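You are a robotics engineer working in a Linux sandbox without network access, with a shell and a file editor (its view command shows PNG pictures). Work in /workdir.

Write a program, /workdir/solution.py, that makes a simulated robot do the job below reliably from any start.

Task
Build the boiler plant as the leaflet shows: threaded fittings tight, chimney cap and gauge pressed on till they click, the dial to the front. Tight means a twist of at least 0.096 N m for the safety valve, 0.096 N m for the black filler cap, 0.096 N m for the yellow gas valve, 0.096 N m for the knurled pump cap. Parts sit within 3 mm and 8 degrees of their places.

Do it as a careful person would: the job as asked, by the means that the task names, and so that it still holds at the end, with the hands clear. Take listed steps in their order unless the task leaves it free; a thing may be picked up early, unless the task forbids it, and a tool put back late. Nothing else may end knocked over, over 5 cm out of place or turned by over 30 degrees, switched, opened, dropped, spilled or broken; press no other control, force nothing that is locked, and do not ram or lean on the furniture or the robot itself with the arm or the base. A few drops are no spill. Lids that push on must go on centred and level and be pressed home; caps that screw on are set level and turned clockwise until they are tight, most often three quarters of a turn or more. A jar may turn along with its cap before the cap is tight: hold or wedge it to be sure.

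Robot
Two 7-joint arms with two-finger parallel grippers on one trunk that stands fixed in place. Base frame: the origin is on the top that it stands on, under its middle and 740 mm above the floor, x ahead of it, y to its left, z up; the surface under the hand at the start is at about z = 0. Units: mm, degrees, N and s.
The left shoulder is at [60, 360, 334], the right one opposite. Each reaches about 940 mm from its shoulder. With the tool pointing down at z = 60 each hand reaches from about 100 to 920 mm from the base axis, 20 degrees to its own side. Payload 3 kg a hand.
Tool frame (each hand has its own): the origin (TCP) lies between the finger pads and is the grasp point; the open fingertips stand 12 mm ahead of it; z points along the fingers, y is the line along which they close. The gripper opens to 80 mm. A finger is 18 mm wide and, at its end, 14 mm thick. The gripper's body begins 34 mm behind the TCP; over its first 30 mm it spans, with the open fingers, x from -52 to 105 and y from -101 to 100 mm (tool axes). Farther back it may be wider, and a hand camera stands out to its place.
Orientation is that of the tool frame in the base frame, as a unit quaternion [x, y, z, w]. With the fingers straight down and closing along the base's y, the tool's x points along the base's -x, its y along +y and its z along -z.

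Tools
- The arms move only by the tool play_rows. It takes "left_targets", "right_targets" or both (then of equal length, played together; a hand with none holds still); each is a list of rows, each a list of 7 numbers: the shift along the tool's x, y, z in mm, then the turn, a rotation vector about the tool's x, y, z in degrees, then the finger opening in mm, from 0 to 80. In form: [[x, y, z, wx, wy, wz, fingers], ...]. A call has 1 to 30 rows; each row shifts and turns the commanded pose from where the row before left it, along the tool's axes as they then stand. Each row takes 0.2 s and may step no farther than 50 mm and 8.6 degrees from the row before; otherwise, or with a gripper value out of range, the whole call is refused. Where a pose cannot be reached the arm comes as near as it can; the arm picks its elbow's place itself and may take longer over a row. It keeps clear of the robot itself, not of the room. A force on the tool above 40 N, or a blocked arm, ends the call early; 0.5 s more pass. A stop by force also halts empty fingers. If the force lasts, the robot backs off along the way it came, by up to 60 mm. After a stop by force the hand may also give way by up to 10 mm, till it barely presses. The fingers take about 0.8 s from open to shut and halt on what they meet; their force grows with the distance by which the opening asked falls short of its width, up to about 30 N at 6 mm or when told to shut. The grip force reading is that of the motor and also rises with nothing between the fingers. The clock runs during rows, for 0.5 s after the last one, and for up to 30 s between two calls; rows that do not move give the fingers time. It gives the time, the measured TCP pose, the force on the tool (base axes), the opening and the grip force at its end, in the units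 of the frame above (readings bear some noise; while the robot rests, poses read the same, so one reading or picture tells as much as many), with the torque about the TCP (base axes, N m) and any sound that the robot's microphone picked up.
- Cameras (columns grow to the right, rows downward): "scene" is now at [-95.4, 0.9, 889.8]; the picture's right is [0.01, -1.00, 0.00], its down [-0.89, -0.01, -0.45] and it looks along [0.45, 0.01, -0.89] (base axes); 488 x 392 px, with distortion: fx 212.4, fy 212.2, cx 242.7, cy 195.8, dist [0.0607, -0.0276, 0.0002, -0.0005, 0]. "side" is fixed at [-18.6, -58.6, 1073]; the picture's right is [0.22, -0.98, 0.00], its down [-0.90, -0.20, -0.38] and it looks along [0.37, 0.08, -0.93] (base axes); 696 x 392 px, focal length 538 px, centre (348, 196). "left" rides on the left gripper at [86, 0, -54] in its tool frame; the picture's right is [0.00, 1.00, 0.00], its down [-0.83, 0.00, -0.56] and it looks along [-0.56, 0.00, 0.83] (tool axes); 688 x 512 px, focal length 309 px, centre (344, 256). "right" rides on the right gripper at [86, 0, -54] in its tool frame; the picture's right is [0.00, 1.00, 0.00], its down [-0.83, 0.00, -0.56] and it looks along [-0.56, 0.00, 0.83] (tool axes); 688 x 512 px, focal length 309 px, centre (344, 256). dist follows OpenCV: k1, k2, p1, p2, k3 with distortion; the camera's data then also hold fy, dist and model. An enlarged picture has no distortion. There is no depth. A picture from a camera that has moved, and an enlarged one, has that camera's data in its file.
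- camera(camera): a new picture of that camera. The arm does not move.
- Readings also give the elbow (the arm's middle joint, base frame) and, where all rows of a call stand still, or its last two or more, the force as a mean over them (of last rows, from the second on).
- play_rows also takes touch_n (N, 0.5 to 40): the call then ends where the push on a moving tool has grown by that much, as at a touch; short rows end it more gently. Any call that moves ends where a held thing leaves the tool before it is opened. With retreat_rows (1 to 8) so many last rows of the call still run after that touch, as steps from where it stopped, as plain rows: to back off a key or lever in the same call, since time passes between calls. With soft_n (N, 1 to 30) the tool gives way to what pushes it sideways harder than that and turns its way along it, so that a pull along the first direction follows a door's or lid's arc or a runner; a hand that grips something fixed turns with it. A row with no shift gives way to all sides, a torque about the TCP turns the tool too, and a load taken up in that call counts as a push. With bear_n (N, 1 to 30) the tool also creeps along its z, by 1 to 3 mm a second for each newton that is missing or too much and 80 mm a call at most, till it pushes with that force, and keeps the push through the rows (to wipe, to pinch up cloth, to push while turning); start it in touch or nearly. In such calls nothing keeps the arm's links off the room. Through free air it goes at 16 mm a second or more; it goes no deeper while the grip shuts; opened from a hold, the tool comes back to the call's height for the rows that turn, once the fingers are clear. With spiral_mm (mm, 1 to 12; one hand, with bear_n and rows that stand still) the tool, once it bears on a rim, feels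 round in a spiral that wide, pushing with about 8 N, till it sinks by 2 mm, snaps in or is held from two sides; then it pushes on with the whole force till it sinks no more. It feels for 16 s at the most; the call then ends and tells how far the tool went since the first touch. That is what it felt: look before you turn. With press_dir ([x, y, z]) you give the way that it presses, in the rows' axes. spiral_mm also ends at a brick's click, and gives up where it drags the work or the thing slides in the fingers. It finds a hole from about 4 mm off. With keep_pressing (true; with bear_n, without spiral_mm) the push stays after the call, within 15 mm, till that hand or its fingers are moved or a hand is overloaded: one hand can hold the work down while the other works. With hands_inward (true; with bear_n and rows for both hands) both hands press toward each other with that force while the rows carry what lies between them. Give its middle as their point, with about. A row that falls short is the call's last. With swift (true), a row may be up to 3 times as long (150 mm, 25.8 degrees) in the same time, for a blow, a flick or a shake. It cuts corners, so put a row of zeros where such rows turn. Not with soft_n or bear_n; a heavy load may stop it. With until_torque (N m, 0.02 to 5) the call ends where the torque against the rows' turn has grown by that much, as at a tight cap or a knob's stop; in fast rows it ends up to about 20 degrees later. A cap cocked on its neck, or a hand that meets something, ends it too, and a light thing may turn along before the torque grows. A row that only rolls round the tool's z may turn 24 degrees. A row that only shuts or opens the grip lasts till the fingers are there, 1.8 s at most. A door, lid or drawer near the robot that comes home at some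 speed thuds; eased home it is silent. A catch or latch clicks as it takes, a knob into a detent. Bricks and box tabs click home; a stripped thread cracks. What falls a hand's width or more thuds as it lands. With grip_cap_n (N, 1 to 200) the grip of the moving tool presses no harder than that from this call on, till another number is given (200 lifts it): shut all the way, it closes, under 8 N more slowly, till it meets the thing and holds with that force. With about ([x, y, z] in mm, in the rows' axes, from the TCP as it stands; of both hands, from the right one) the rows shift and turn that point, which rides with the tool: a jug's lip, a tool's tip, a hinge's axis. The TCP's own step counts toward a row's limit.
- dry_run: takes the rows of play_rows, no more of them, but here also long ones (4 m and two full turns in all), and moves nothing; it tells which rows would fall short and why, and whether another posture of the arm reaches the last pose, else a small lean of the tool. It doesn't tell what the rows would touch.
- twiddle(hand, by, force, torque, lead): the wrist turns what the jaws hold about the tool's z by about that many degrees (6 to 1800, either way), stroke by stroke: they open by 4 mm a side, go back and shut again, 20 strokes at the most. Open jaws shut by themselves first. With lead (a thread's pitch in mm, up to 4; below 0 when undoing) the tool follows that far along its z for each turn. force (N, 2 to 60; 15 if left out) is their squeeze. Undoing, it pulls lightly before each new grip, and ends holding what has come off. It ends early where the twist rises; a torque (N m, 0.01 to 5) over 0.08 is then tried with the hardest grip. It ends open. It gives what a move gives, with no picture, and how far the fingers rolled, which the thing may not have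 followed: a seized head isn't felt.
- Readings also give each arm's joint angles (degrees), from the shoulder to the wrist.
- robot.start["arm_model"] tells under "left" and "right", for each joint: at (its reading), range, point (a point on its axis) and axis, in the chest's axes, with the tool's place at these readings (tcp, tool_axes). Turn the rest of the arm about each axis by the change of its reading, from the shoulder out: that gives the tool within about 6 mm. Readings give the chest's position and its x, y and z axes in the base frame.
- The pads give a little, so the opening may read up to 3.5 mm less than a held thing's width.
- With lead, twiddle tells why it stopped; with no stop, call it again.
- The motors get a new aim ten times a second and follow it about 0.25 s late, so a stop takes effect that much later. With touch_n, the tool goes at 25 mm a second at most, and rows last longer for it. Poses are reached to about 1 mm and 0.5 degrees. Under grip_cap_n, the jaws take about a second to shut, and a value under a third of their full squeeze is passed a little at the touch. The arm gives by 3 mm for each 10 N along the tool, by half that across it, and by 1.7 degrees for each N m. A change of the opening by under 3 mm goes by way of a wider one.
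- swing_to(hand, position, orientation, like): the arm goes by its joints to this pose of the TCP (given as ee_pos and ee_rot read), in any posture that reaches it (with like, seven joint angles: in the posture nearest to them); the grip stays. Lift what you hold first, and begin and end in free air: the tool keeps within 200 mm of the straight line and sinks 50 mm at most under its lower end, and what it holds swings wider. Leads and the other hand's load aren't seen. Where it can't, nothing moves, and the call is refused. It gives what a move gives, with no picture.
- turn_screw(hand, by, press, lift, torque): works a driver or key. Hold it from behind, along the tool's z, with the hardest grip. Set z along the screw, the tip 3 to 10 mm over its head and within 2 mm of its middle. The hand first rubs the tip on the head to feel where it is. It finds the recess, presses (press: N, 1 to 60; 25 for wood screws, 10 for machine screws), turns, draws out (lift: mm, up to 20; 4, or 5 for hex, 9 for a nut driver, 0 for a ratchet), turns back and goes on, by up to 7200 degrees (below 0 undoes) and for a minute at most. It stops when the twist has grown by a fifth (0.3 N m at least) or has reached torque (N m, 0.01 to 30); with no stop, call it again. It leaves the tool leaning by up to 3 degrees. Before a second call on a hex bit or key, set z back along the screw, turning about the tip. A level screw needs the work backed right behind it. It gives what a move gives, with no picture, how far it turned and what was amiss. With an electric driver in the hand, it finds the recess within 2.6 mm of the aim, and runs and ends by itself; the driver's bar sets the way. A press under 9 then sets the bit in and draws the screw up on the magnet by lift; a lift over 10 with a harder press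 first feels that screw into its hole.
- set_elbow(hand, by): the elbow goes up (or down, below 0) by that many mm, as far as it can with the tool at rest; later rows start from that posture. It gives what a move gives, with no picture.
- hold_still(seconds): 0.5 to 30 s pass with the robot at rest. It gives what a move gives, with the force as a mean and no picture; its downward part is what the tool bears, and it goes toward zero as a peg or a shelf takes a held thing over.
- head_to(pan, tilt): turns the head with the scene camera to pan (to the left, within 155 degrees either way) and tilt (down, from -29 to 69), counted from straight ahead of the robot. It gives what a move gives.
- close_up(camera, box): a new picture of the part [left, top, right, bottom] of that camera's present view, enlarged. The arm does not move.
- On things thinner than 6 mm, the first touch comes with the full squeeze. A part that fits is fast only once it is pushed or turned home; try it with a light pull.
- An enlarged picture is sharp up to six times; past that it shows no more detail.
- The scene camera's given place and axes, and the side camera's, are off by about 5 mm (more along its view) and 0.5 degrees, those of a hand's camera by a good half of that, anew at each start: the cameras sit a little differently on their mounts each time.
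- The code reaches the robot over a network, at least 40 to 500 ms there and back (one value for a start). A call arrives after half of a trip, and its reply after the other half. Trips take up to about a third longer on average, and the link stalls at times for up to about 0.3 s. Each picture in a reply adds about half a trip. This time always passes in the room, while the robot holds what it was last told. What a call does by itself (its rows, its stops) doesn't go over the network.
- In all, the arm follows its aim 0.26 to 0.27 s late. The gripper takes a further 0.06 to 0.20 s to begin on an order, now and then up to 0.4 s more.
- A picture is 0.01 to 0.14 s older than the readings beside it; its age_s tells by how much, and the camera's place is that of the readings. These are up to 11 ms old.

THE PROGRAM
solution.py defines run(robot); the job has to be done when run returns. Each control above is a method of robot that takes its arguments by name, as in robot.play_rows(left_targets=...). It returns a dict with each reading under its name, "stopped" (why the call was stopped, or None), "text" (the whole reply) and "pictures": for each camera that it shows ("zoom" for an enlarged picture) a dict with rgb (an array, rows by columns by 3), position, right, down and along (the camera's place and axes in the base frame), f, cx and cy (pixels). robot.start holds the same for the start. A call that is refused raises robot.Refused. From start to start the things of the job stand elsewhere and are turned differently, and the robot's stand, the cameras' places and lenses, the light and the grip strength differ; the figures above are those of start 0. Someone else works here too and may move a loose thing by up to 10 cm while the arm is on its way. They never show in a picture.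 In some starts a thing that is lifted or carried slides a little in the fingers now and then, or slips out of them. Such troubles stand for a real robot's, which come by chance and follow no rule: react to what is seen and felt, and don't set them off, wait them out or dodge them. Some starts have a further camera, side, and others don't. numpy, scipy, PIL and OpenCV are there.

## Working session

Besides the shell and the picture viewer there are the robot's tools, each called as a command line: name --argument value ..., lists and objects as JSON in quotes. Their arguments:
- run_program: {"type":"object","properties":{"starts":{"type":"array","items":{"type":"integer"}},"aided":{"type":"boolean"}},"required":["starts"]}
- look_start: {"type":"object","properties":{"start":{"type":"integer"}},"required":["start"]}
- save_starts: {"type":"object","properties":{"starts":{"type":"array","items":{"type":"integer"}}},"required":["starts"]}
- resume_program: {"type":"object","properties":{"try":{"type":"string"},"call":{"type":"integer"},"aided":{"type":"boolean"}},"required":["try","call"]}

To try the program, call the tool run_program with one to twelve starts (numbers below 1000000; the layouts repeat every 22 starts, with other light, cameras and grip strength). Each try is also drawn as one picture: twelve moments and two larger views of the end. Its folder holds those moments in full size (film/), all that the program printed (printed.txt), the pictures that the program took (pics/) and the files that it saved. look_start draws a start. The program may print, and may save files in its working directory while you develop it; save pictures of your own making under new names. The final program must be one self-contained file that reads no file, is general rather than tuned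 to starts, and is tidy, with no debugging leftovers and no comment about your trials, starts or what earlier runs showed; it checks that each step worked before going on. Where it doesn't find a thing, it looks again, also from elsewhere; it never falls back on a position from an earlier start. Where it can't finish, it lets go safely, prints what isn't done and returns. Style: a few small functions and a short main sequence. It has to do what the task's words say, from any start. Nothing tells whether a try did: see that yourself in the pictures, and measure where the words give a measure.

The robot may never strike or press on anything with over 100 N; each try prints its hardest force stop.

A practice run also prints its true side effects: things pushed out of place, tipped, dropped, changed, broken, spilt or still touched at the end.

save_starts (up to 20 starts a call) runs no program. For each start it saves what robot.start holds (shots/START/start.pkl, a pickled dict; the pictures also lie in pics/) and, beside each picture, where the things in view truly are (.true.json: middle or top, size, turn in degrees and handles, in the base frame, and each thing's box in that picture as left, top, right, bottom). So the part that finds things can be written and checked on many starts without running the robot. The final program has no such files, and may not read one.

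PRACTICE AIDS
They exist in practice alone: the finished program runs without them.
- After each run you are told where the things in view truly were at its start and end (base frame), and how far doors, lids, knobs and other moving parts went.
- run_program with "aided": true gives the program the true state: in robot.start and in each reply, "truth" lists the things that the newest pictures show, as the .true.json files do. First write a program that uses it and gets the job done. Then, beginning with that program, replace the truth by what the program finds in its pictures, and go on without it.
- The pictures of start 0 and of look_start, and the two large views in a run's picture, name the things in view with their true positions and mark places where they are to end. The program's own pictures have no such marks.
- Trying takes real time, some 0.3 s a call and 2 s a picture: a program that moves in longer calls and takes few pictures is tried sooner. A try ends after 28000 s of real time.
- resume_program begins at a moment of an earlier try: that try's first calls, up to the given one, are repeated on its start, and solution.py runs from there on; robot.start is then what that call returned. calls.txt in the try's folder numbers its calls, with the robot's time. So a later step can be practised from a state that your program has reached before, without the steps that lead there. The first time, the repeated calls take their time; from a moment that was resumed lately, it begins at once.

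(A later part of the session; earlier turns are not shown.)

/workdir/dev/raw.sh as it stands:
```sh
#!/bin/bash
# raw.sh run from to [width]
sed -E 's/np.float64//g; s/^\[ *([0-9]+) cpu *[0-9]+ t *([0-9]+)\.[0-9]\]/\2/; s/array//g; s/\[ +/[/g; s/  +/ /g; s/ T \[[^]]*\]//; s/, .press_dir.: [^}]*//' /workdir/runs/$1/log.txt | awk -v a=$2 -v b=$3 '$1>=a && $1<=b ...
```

View /workdir/tmp/a.png

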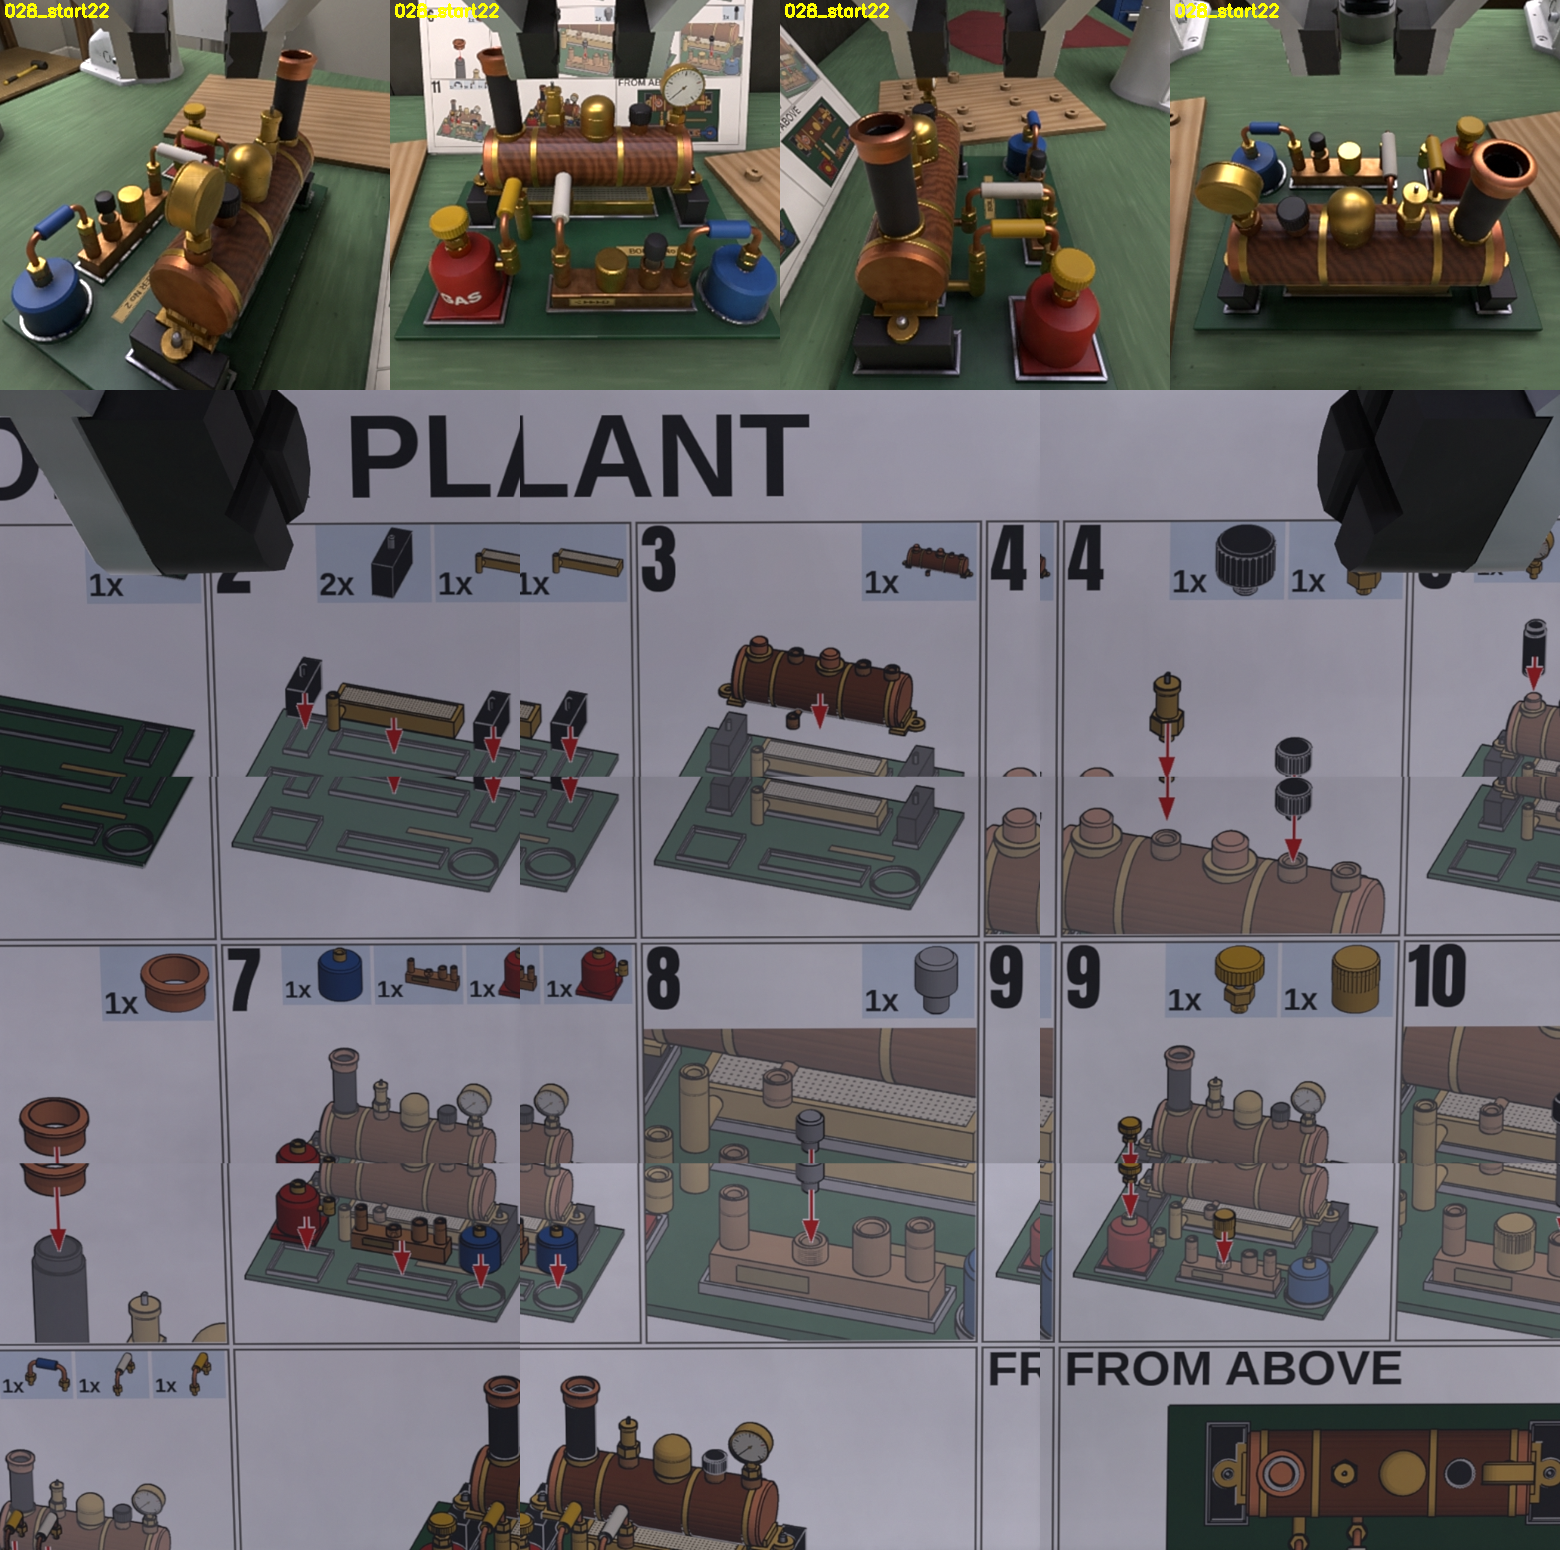

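```bash
cd /workdir; for r in runs/028_*; do echo "== ${r:9}"; dev/raw.sh ${r:5} 2000 9999 200 | grep -E "pipe" | grep -E "PLAN|gripped|sight|lowered|spiral|sits|SITS" | awk '/PLAN/{on=($0~/pump|tank/)} on' | sed -E 's/ tilt [0-9.]+ yaw [-0-9.]+//g; s/ pipe//; s/\[.(pump|gas).*//' | awk '/ sight /{n++; if(n%2==0){sub(/\|.*/,"")} } {print}' | cut -c6-140; done | head -150
```

```text
== start22
PLAN yellow 4.57 right 11.90 27.90 [-0.04 0. 36.45] lean 5 
gripped yellow 10.9 11.90 0.40 0.25 -0.00 24.9
sight yellow 0.40 312 2 9 [-0.25 -0.66 -0.09] [0.92 -0.38 -0.23] | 0.46 d[0.64 -1.03 -0.52] | 0.42 d[-0.05 -0.05 0.29]
sight yellow 0.40 311 2 1 [0. -0.16 -0.1 ] [0.23 0.19 0.14] 
lowered yellow [0.14 0.25 -0.17]
sits yellow 0.43 [0.55 -0.08 -0.12] [0.08 -0.21 -0.37]
PLAN white 6.25 left 11.90 27.90 [3.6 0. 44.43] lean 5 
gripped white 11.1 11.90 0.10 -0.03 0.73 25.1
sight white 0.38 380 2 9 [1.08 0.15 0.11] [0.65 0.12 -0.36] | 0.51 d[0.37 -0.97 -0.48] | 0.42 d[-0.07 -0.71 -0.14]
sight white 0.40 364 2 1 [0.02 0.01 0.06] [-0.28 0.1 0.12] 
lowered white [0.4 -0.2 -0.26]
sits white 0.49 [0.22 -0.2 -0.3 ] [-0.14 -0.2 0.34]
PLAN blue 13.54 left 11.90 27.90 [0. 6.83 39.33] lean 8 
gripped blue 11.3 11.90 -0.20 -0.25 -0.09 24.9
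sight blue 0.44 455 2 9 [0.16 -0.16 -0.66] [-0.15 0.07 -0.18] | 0.45 d[0.25 -0.61 0.01] | 0.42 d[0.65 0.17 0.59]
sight blue 0.41 455 2 1 [0.01 -0.06 -0.03] [0.22 -0.08 0.03] 
lowered blue [-0.04 0.38 -0.17]
sits blue 0.46 [0.17 0.02 -0.07] [-0.12 0.07 -0.6 ]
sits yellow 0.36 [0.38 -0.21 0.22] [-0.2 -0.28 -0.37]
sits white 0.40 [0.64 -0.12 -0.36] [0.01 -0.08 0.47]
sits blue 0.38 [0.13 -0.23 -0.23] [0.17 0.18 -1.38]
== start24
PLAN yellow 4.85 right 11.90 27.90 [-0.26 0. 38.99] lean 5 
gripped yellow 10.8 11.90 -0.52 0.40 -0.24 34.7
sight yellow 0.46 375 2 1 [0.72 -0.68 0.07] [-0.22 -0.34 0.15] | 0.55 d[0.01 0.08 0.13] | 0.38 d[0.47 1.04 0.35]
sight yellow 0.47 326 2 1 [-0. -0.04 -0.4 ] [0.14 -0.12 0.11] 
lowered yellow [0.73 -0.31 5.91]
spiral yellow [1.33 0.19 -0.09]
sits yellow 0.52 [-0.06 0.04 -0.4 ] [-0.09 0.25 0.95]
PLAN white 6.27 right 11.90 27.90 [-3.6 0. 44.43] lean 5 
gripped white 10.6 11.90 0.20 0.79 -0.29 34.9
sight white 0.44 277 2 9 [0.44 -0.87 -0.6 ] [-1.77 -0.35 0.15] | 0.46 d[1.14 0.58 0.46] | 0.52 d[-0.4 0.24 0.31]
sight white 0.44 265 2 1 [-0.31 0.39 -0.01] [0.12 0.28 -0.19] 
lowered white [0.31 -0.18 5.65]
spiral white [3.11 -0.58 -4.75]
sits white 0.52 [-0.17 0.13 -0.45] [0.06 0.01 0.34]
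PLAN blue 9.53 right 11.90 27.90 [-7.52 0. 35.8 ] lean 25 
gripped blue 10.7 11.90 -0.39 -0.86 0.32 35.2
sight blue 0.37 252 2 9 [1.66 -0.09 -0.01] [1.48 -1.84 -4.32] | 0.49 d[-1.07 -0.42 0.04] | 0.47 d[0.47 0.61 0.1 ]
sight blue 0.38 204 2 1 [0.14 0.09 -0.28] [0.17 0.16 -0.55] 
lowered blue [0.45 1.17 8.4 ]
spiral blue [3.85 1.07 1.7 ]
SITS NOT blue 0.43 [0.32 0.12 2.96] [1.65 -5.58 -0.09]
PLAN blue 10.81 left 11.90 27.90 [0. 0.16 36.68] lean 13 
gripped blue 10.5 11.90 -1.22 -1.77 0.22 34.8
sight blue 0.47 251 2 9 [-0.01 0.28 0.41] [3.5 0.84 -0.6 ] | 0.41 d[-0.48 -0.4 -0.23] | 0.44 d[0.23 -0.82 -0.07]
sight blue 0.47 248 2 1 [0.18 0.06 0.32] [0.55 -0.47 0.35] 
lowered blue [-0.83 -0.97 5.93]
spiral blue [-0.73 -3.67 0.23]
sits blue 0.42 [-0.24 0.52 -0.06] [0.13 0.36 0.16]
sits yellow 0.33 [-0. 0.05 -0.2 ] [0.05 -0.03 1.15]
sits white 0.38 [0.27 -0.06 -0.21] [-0.24 0.32 -0.1 ]
sits blue 0.29 [-0.06 0.29 -0.44] [-0.12 0.12 -0.12]
sits yellow 0.36 [0.13 -0.18 -0.02] [-0.55 -0.19 1.45]
sits white 0.37 [0.14 0.1 -0.16] [0.12 0.18 0.14]
sits blue 0.32 [-0.01 0.21 -0.16] [-0.28 -0.12 0.12]
== start26
== start27
PLAN yellow 4.60 right 11.90 27.90 [-0.04 0. 36.45] lean 5 
gripped yellow 10.8 11.90 -0.33 -0.17 0.33 38.8
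sight yellow 0.49 197 2 1 [-1.33 0.18 -0.18] [1.32 0.06 -0.93] | 0.49 d[0.16 0.04 0.11] | 0.36 d[0.59 1.15 0.17]
sight yellow 0.49 182 2 1 [0.63 -0.13 -0.22] [0.08 -0.1 0.28] 
lowered yellow [0.24 -0.47 -0.38]
sits yellow 0.45 [0.01 -0.36 -0.48] [-0.11 0.16 -0.07]
PLAN white 5.08 left 11.90 27.90 [2.33 -0. 42.08] lean 5 
gripped white 10.5 11.90 -0.34 -0.06 -0.71 38.9
sight white 0.39 286 2 9 [-0.18 -0.43 -0.24] [-0.36 0.11 -0.77] | 0.42 d[0.35 0.87 0.02] | 0.42 d[0.22 0.89 0.25]
sight white 0.40 287 2 1 [0.2 -0.06 0.16] [-0.11 0.15 0.11] 
lowered white [-0.07 0.11 -0.2 ]
sits white 0.50 [0.41 0.11 -0.34] [-0.11 -0.27 -0.49]
PLAN blue 7.42 left 11.90 27.90 [-0. -1.71 43.41] lean 13 
gripped blue 10.8 11.90 -0.10 -0.99 1.08 38.9
sight blue 0.47 305 2 9 [-0.95 0.18 0.31] [1.56 0.44 -0.23] | 0.46 d[0.21 0.3 -0.17] | 0.47 d[0.77 -0.66 -0.32]
sight blue 0.47 303 2 1 [-0.03 0.08 0.06] [0.06 -0.11 -0.22] 
lowered blue [0.54 -0.3 -0.07]
sits blue 0.46 [0.47 0.01 -0.32] [0.1 -0.02 -0.16]
sits yellow 0.38 [-0.05 -0.39 -0.32] [-0.32 -0.07 0.07]
sits white 0.38 [0.3 0.17 -0.54] [-0.1 -0.09 -0.37]
sits blue 0.36 [0.31 -0.26 -0.12] [-0.31 0.06 0.04]
== start30
PLAN yellow 4.57 left 11.90 27.90 [0.04 0. 36.45] lean 5 
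gripped yellow 10.3 11.90 0.23 -0.56 -0.71 36.1
sight yellow 0.49 295 2 9 [-0.28 -0.21 -0.36] [1.79 0.02 0.08] | 0.48 d[0.46 -0.53 0.01] | 0.53 d[-0.59 0.92 0.11]
sight yellow 0.48 289 2 1 [-0.04 -0.03 0.25] [0.13 -0.21 0.2 ] 
lowered yellow [-1.32 0.08 -0.49]
sits yellow 0.49 [0.1 -0.06 -0.29] [0.09 0.07 -0.01]
PLAN white 4.70 right 11.90 27.90 [0. -0. 39.] lean 0 
gripped white 10.2 11.90 -0.01 0.21 0.76 36.5
sight white 0.49 221 2 1 [0.2 -0.32 -0.16] [-0.71 0.03 0.01] | 0.53 d[-0.33 0.14 0. ] | 0.41 d[-0.44 -0.11 0.02]
sight white 0.48 191 2 1 [0.3 0.31 0.04] [0.05 -0.19 -0.01] 
lowered white [-0.39 -0.27 -0.18]
sits white 0.52 [-0.09 -0.03 -0.34] [0.2 -0.24 0.29]
PLAN blue 10.06 right 11.90 27.90 [-5.44 0. 36.77] lean 25 
gripped blue 11.1 11.90 0.73 -0.46 -1.08 36.5
sight blue 0.31 344 2 9 [0.15 0.14 0.04] [3.85 -0.56 0.08] | 0.43 d[-0.37 0.65 0.02] | 0.40 d[-0.21 0.91 0.18]
sight blue 0.44 337 2 1 [0.2 -0.25 0.1 ] [0.62 -0.03 -1.85] 
lowered blue [-0.36 0.65 -0.19]
sits blue 0.50 [-0.15 0.17 -0.08] [-0.24 -0.13 0.1 ]
sits yellow 0.36 [-0.61 -0.11 -0.2 ] [-0.23 0.27 -0.21]
sits white 0.40 [0.03 -0.19 -0.48] [0.04 0.01 0.13]
sits blue 0.37 [-0.22 0.16 -0.41] [-0.06 -0.1 -0.17]
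== start31
PLAN yellow 4.48 right 11.90 27.90 [-0.04 0. 36.45] lean 5 
gripped yellow 10.7 11.90 0.37 -0.33 -0.18 35.4
sight yellow 0.46 316 2 1 [1.06 1.02 -0.79] [4.2 0.12 -0.23] | 0.49 d[-0.29 0.2 0.13] | 0.44 d[-0.82 0.64 0.27]
sight yellow 0.45 326 2 1 [-0.22 0.25 0.03] [0.12 -0.18 -0.41] 
lowered yellow [-0.13 -0.85 -0.24]
sits yellow 0.42 [-0.04 -0.34 -0.37] [0.21 -0.1 0.08]
PLAN white 4.71 right 11.90 27.90 [0. -0. 39.] lean 0 
gripped white 10.5 11.90 -0.81 0.37 0.62 36.3
sight white 0.43 218 2 9 [0.6 1.15 -0.61] [1.44 0.22 0.07] | 0.50 d[-0.49 1.11 0.32] | 0.38 d[-0.8 1.08 -0.27]
sight white 0.44 204 2 1 [-0.2 -0.16 0.06] [-0.27 0.16 -0.06] 
lowered white [1.2 0.44 5.89]
spiral white [-0.1 1.44 -0.21]
sits white 0.43 [-0.11 0.55 -0.33] [0.51 -0.19 0.15]
PLAN blue 9.42 right 11.90 27.90 [-0.18 0.15 36.66] lean 20 
gripped blue 11.0 11.90 1.17 0.35 1.46 36.1
sight blue 0.43 334 2 1 [0.48 0.31 -0.75] [-0.72 0.26 -0.13] | 0.45 d[0.36 -0.45 -0.12] | 0.43 d[0.62 -0.43 0.2 ]
sight blue 0.40 333 2 1 [-0.04 0.95 0.08] [0.14 -0.46 -0.48] 
lowered blue [-0.26 0.75 -0.24]
sits blue 0.42 [0.26 -0.11 -0.17] [-0.32 -0.08 -0.64]
sits yellow 0.34 [0.6 -0.22 -0.06] [-0.05 0.31 0.04]
sits white 0.38 [0.11 0.36 -0.77] [0.28 0.08 0.15]
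sits blue 0.32 [0.28 -0.78 -0.13] [-0.93 -0.04 -0.82]
== start32
PLAN yellow 3.93 right 11.90 27.90 [-0.04 0. 36.45] lean 5 
gripped yellow 10.9 11.90 -0.34 1.31 0.37 25.6
sight yellow 0.49 310 2 1 [0.67 -0.32 -0.2 ] [-1.22 0.14 0.41] | 0.59 d[0.35 0.44 -0.05] | 0.54 d[-0.23 -0.54 -0.44]
sight yellow 0.47 312 2 1 [-0.17 -0.12 -0.42] [-0.08 0.01 -0.08] 
lowered yellow [-0.18 0.34 5.82]
spiral yellow [-1.28 -4.26 -3.88]
sits yellow 0.46 [-0.05 0.02 -0.21] [0.11 -0.08 0.84]
PLAN white 13.10 left 11.90 27.90 [7.77 -3.04 42.23] lean 30 
gripped white 11.0 11.90 -0.04 1.70 1.17 25.8
sight white 0.42 93 1 9 [-0.12 -0.13 0.57] [-1.32 0.04 2.29] | 0.00 d[0. 0. 0.] | 0.36 d[0.45 -0.12 0.03]
sight white 0.46 45 1 1 [-0.47 0.02 0.68] [-0.37 0.21 0.09] 
lowered white [-0.03 -0.89 8.54]
spiral white [0.97 1.71 1.74]
SITS NOT white 0.16 [0.1 -0.25 0.22] [0.97 0.32 1.5 ]
sits yellow 0.41 [0.11 -0.12 -0.63] [-0.19 -0.16 0.91]
sits yellow 0.41 [0.07 -0.15 0.32] [-0.27 0.06 0.89]
== start34
PLAN yellow 4.70 left 11.90 27.90 [0.04 0. 36.45] lean 5 
gripped yellow 10.7 11.90 -0.64 -0.25 -1.42 35.5
sight yellow 0.53 306 2 1 [0.78 0.37 0.65] [0.28 -1.02 -0.03] | 0.54 d[-0.7 -0.47 -0.11] | 0.53 d[-0.74 -0.15 -0.2 ]
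sight yellow 0.52 287 2 1 [-0.02 -0.09 0.03] [-0.12 -0.06 -0. ] 
lowered yellow [0.35 0.36 -0.35]
sits yellow 0.51 [-0.15 -0.17 -0.37] [0.01 0.05 -0.12]
PLAN white 4.71 right 11.90 27.90 [-0. 0. 39.] lean 0 
```

```bash
cd /workdir; export OMP_NUM_THREADS=1 OPENBLAS_NUM_THREADS=1; cat > dev/stats.py <<'E'
import re,glob,sys,numpy as np,collections
np.set_printoptions(precision=2,suppress=True,linewidth=200)
S=collections.defaultdict(list); I=collections.defaultdict(list); H=collections.defaultdict(list); L=collections.defaultdict(list); G=collections.defaultdict(list)
num=lambda s:[float(x) for x in re.findall(r'-?\d+\.?\d*',s)]
for f in glob.glob(f'/workdir/runs/{sys.argv[1]}_*/log.txt'):
    for l in open(f):
        l=l[l.index(']')+2:]
        if m:=re.match(r'(sits|SITS NOT) ([a-z ]+) (\d.*)',l): S[m[2]].append(num(m[3]))
        if m:=re.match(r'inspect ([a-z ]+) (\d.*)',l): I[m[1]].append(num(m[2])[0])
        if m:=re.match(r'hover ([a-z ]+) (\d.*)',l): H[m[1]].append(num(m[2])[0])
        if m:=re.match(r'lowered ([a-z ]+) (\[.*)',l): L[m[1]].append(num(m[2])[2])
        if m:=re.match(r'sight ([a-z ]+) (\d.*)',l): G[m[1]].append(num(m[2])[:3])
for k,v in S.items():
    v=np.array(v); g=np.array(G[k]); lo=np.array(L[k])
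    print('%-13s sits %.2f/%.2f z %5.2f [%5.2f %5.2f] xy<%.1f rot<%.1f | insp %.2f/%.2f hover %.2f/%.2f sight %.2f/%.2f solo %d/%d | miss %d/%d z0 %.2f'%(k,v[:,0].min(),np.median(v[:,0]),np.median(v[:,3]),v[:,3].min(),v[:,3].max(),np.hypot(v[:,1],v[:,2]).max(),np.linalg.norm(v[:,4:7],axis=1).max(),min(I[k]),np.median(I[k]),min(H[k]),np.median(H[k]),g[:,0].min(),np.median(g[:,0]),(g[:,2]==1).sum()/2,len(g)/2,(lo>2).sum(),len(lo),np.median(lo[lo<2])))
E
python3 dev/stats.py 028; dev/raw.sh 028_start40 1255 1282 120 | grep -E "view|SITS"; dev/raw.sh 028_start32 2732 2748 120 | grep -E "view|SITS"; dev/raw.sh 028_start41 1135 1146 120 | grep -E "view|SITS"; dev/raw.sh 028_start24 2600 2620 120 | grep -E "view|SITS"
```

```text
left saddle   sits 0.30/0.41 z -0.55 [-1.71  0.25] xy<1.8 rot<2.1 | insp 0.34/0.43 hover 0.37/0.52 sight 0.33/0.41 solo 1/14 | miss 7/14 z0 0.44
right saddle  sits 0.29/0.39 z -0.47 [-1.25  0.47] xy<1.5 rot<2.1 | insp 0.37/0.50 hover 0.48/0.56 sight 0.29/0.42 solo 1/11 | miss 4/11 z0 -0.27
burner        sits 0.29/0.45 z  0.38 [-0.58  0.96] xy<1.7 rot<2.1 | insp 0.49/0.56 hover 0.49/0.61 sight 0.44/0.54 solo 0/12 | miss 3/12 z0 -0.01
boiler        sits 0.08/0.38 z  0.83 [ 0.16  1.87] xy<1.1 rot<1.4 | insp 0.39/0.51 hover 0.38/0.46 sight 0.28/0.35 solo 0/14 | miss 5/14 z0 0.73
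filler cap    sits 0.38/0.47 z  0.03 [-0.50  3.15] xy<0.7 rot<1.4 | insp 0.43/0.57 hover 0.00/0.54 sight 0.36/0.46 solo 1/11 | miss 0/11 z0 0.24
safety valve  sits 0.26/0.34 z -0.22 [-0.88  3.15] xy<1.0 rot<2.1 | insp 0.45/0.54 hover 0.40/0.53 sight 0.42/0.50 solo 0/16 | miss 0/16 z0 0.14
chimney       sits 0.39/0.51 z  0.60 [-0.84  1.07] xy<1.0 rot<1.3 | insp 0.62/0.64 hover 0.60/0.65 sight 0.48/0.54 solo 0/11 | miss 0/11 z0 0.79
dome          sits 0.22/0.45 z -0.11 [-2.11  0.24] xy<1.4 rot<1.4 | insp 0.38/0.56 hover 0.43/0.54 sight 0.41/0.47 solo 0/11 | miss 2/11 z0 0.21
gauge         sits 0.21/0.30 z -0.66 [-1.02  1.73] xy<1.8 rot<10.4 | insp 0.30/0.36 hover 0.20/0.27 sight 0.20/0.23 solo 0/12 | miss 4/12 z0 0.77
chimney cap   sits 0.40/0.54 z -0.45 [-0.89  0.99] xy<0.9 rot<2.1 | insp 0.47/0.57 hover 0.46/0.50 sight 0.46/0.51 solo 1/11 | miss 0/11 z0 1.05
pump          sits 0.34/0.47 z  0.69 [ 0.23  1.32] xy<1.1 rot<1.7 | insp 0.51/0.58 hover 0.53/0.57 sight 0.42/0.48 solo 0/11 | miss 1/11 z0 0.48
water tank    sits 0.35/0.47 z  0.10 [-0.37  0.51] xy<1.5 rot<1.3 | insp 0.43/0.54 hover 0.44/0.51 sight 0.30/0.37 solo 1/11 | miss 3/11 z0 0.30
gas tank      sits 0.34/0.47 z  0.43 [-0.12  0.77] xy<1.8 rot<1.7 | insp 0.52/0.64 hover 0.00/0.59 sight 0.38/0.48 solo 0/11 | miss 6/11 z0 0.74
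wing valve    sits 0.35/0.47 z -0.32 [-1.32 -0.21] xy<1.1 rot<0.7 | insp 0.37/0.45 hover 0.31/0.48 sight 0.28/0.47 solo 1/12 | miss 3/12 z0 -0.05
pump cap      sits 0.33/0.41 z  0.04 [-0.98  3.19] xy<0.6 rot<2.2 | insp 0.37/0.43 hover 0.31/0.45 sight 0.18/0.36 solo 0/11 | miss 3/11 z0 0.36
gas valve     sits 0.32/0.38 z  0.39 [-0.16  3.22] xy<0.8 rot<1.2 | insp 0.37/0.45 hover 0.36/0.45 sight 0.25/0.41 solo 0/17 | miss 1/17 z0 0.18
pump ram      sits 0.36/0.52 z  0.23 [-0.12  0.45] xy<0.7 rot<0.7 | insp 0.51/0.62 hover 0.39/0.51 sight 0.46/0.53 solo 0/11 | miss 1/11 z0 0.61
yellow pipe   sits 0.31/0.41 z -0.22 [-0.63  0.92] xy<0.6 rot<1.6 | insp 0.41/0.52 hover 0.40/0.50 sight 0.36/0.46 solo 0/14 | miss 5/14 z0 -0.27
white pipe    sits 0.16/0.42 z -0.42 [-0.77  0.22] xy<0.7 rot<1.8 | insp 0.43/0.51 hover 0.42/0.49 sight 0.37/0.44 solo 1/16 | miss 6/16 z0 -0.12
blue pipe     sits 0.29/0.41 z -0.17 [-0.47  2.96] xy<0.8 rot<5.8 | insp 0.43/0.52 hover 0.42/0.51 sight 0.31/0.44 solo 0/11 | miss 3/11 z0 -0.12
1256 view 127 right f 1077 [174.16 2.57 275.52]
1261 view 128 right f 1099 [418.92 79.75 237.98]
1261 SITS NOT gauge 0.25 [0.53 0.68 -0.71] [1.7 -0.75 0.1 ]
1269 view 129 right f 851 [163.31 148.7 236.57]
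2732 view 243 left f 309 [554.04 216.72 281.48]
2732 SITS NOT gauge 0.22 [-0.2 -0.28 1.73] [-2.72 0.51 1.38]
2741 view 244 left f 1080 [325.55 74.97 276.79]
2747 view 245 left f 1077 [576.73 56.97 238.9 ]
2747 SITS NOT gauge 0.21 [-0.24 0.29 -0.48] [2.71 2.44 9.72]
1140 view 129 left f 1058 [317.86 66.43 273.34]
1145 view 130 left f 1063 [565.78 49.06 237.13]
1145 SITS NOT gauge 0.24 [-0.87 -0.38 0.41] [0.34 1.32 0.32]
2600 view 272 left f 309 [88.82 144.68 333.17]
2600 SITS NOT dome 0.22 [1.22 0.63 -0.92] [0.45 -0.98 0. ]
2607 view 273 left f 1276 [388.55 142.87 257.1 ]
2611 view 274 left f 1289 [289.88 -21.14 223.07]
2611 SITS NOT gauge 0.24 [0.47 1.75 -0.61] [2.73 -0.29 2.18]
2614 view 275 left f 1084 [433.26 46.95 234.47]
2618 view 276 left f 1080 [429.55 291.76 237.46]
2618 SITS NOT gauge 0.24 [0.22 0.68 -0.77] [1.54 -0.34 0.7 ]
```

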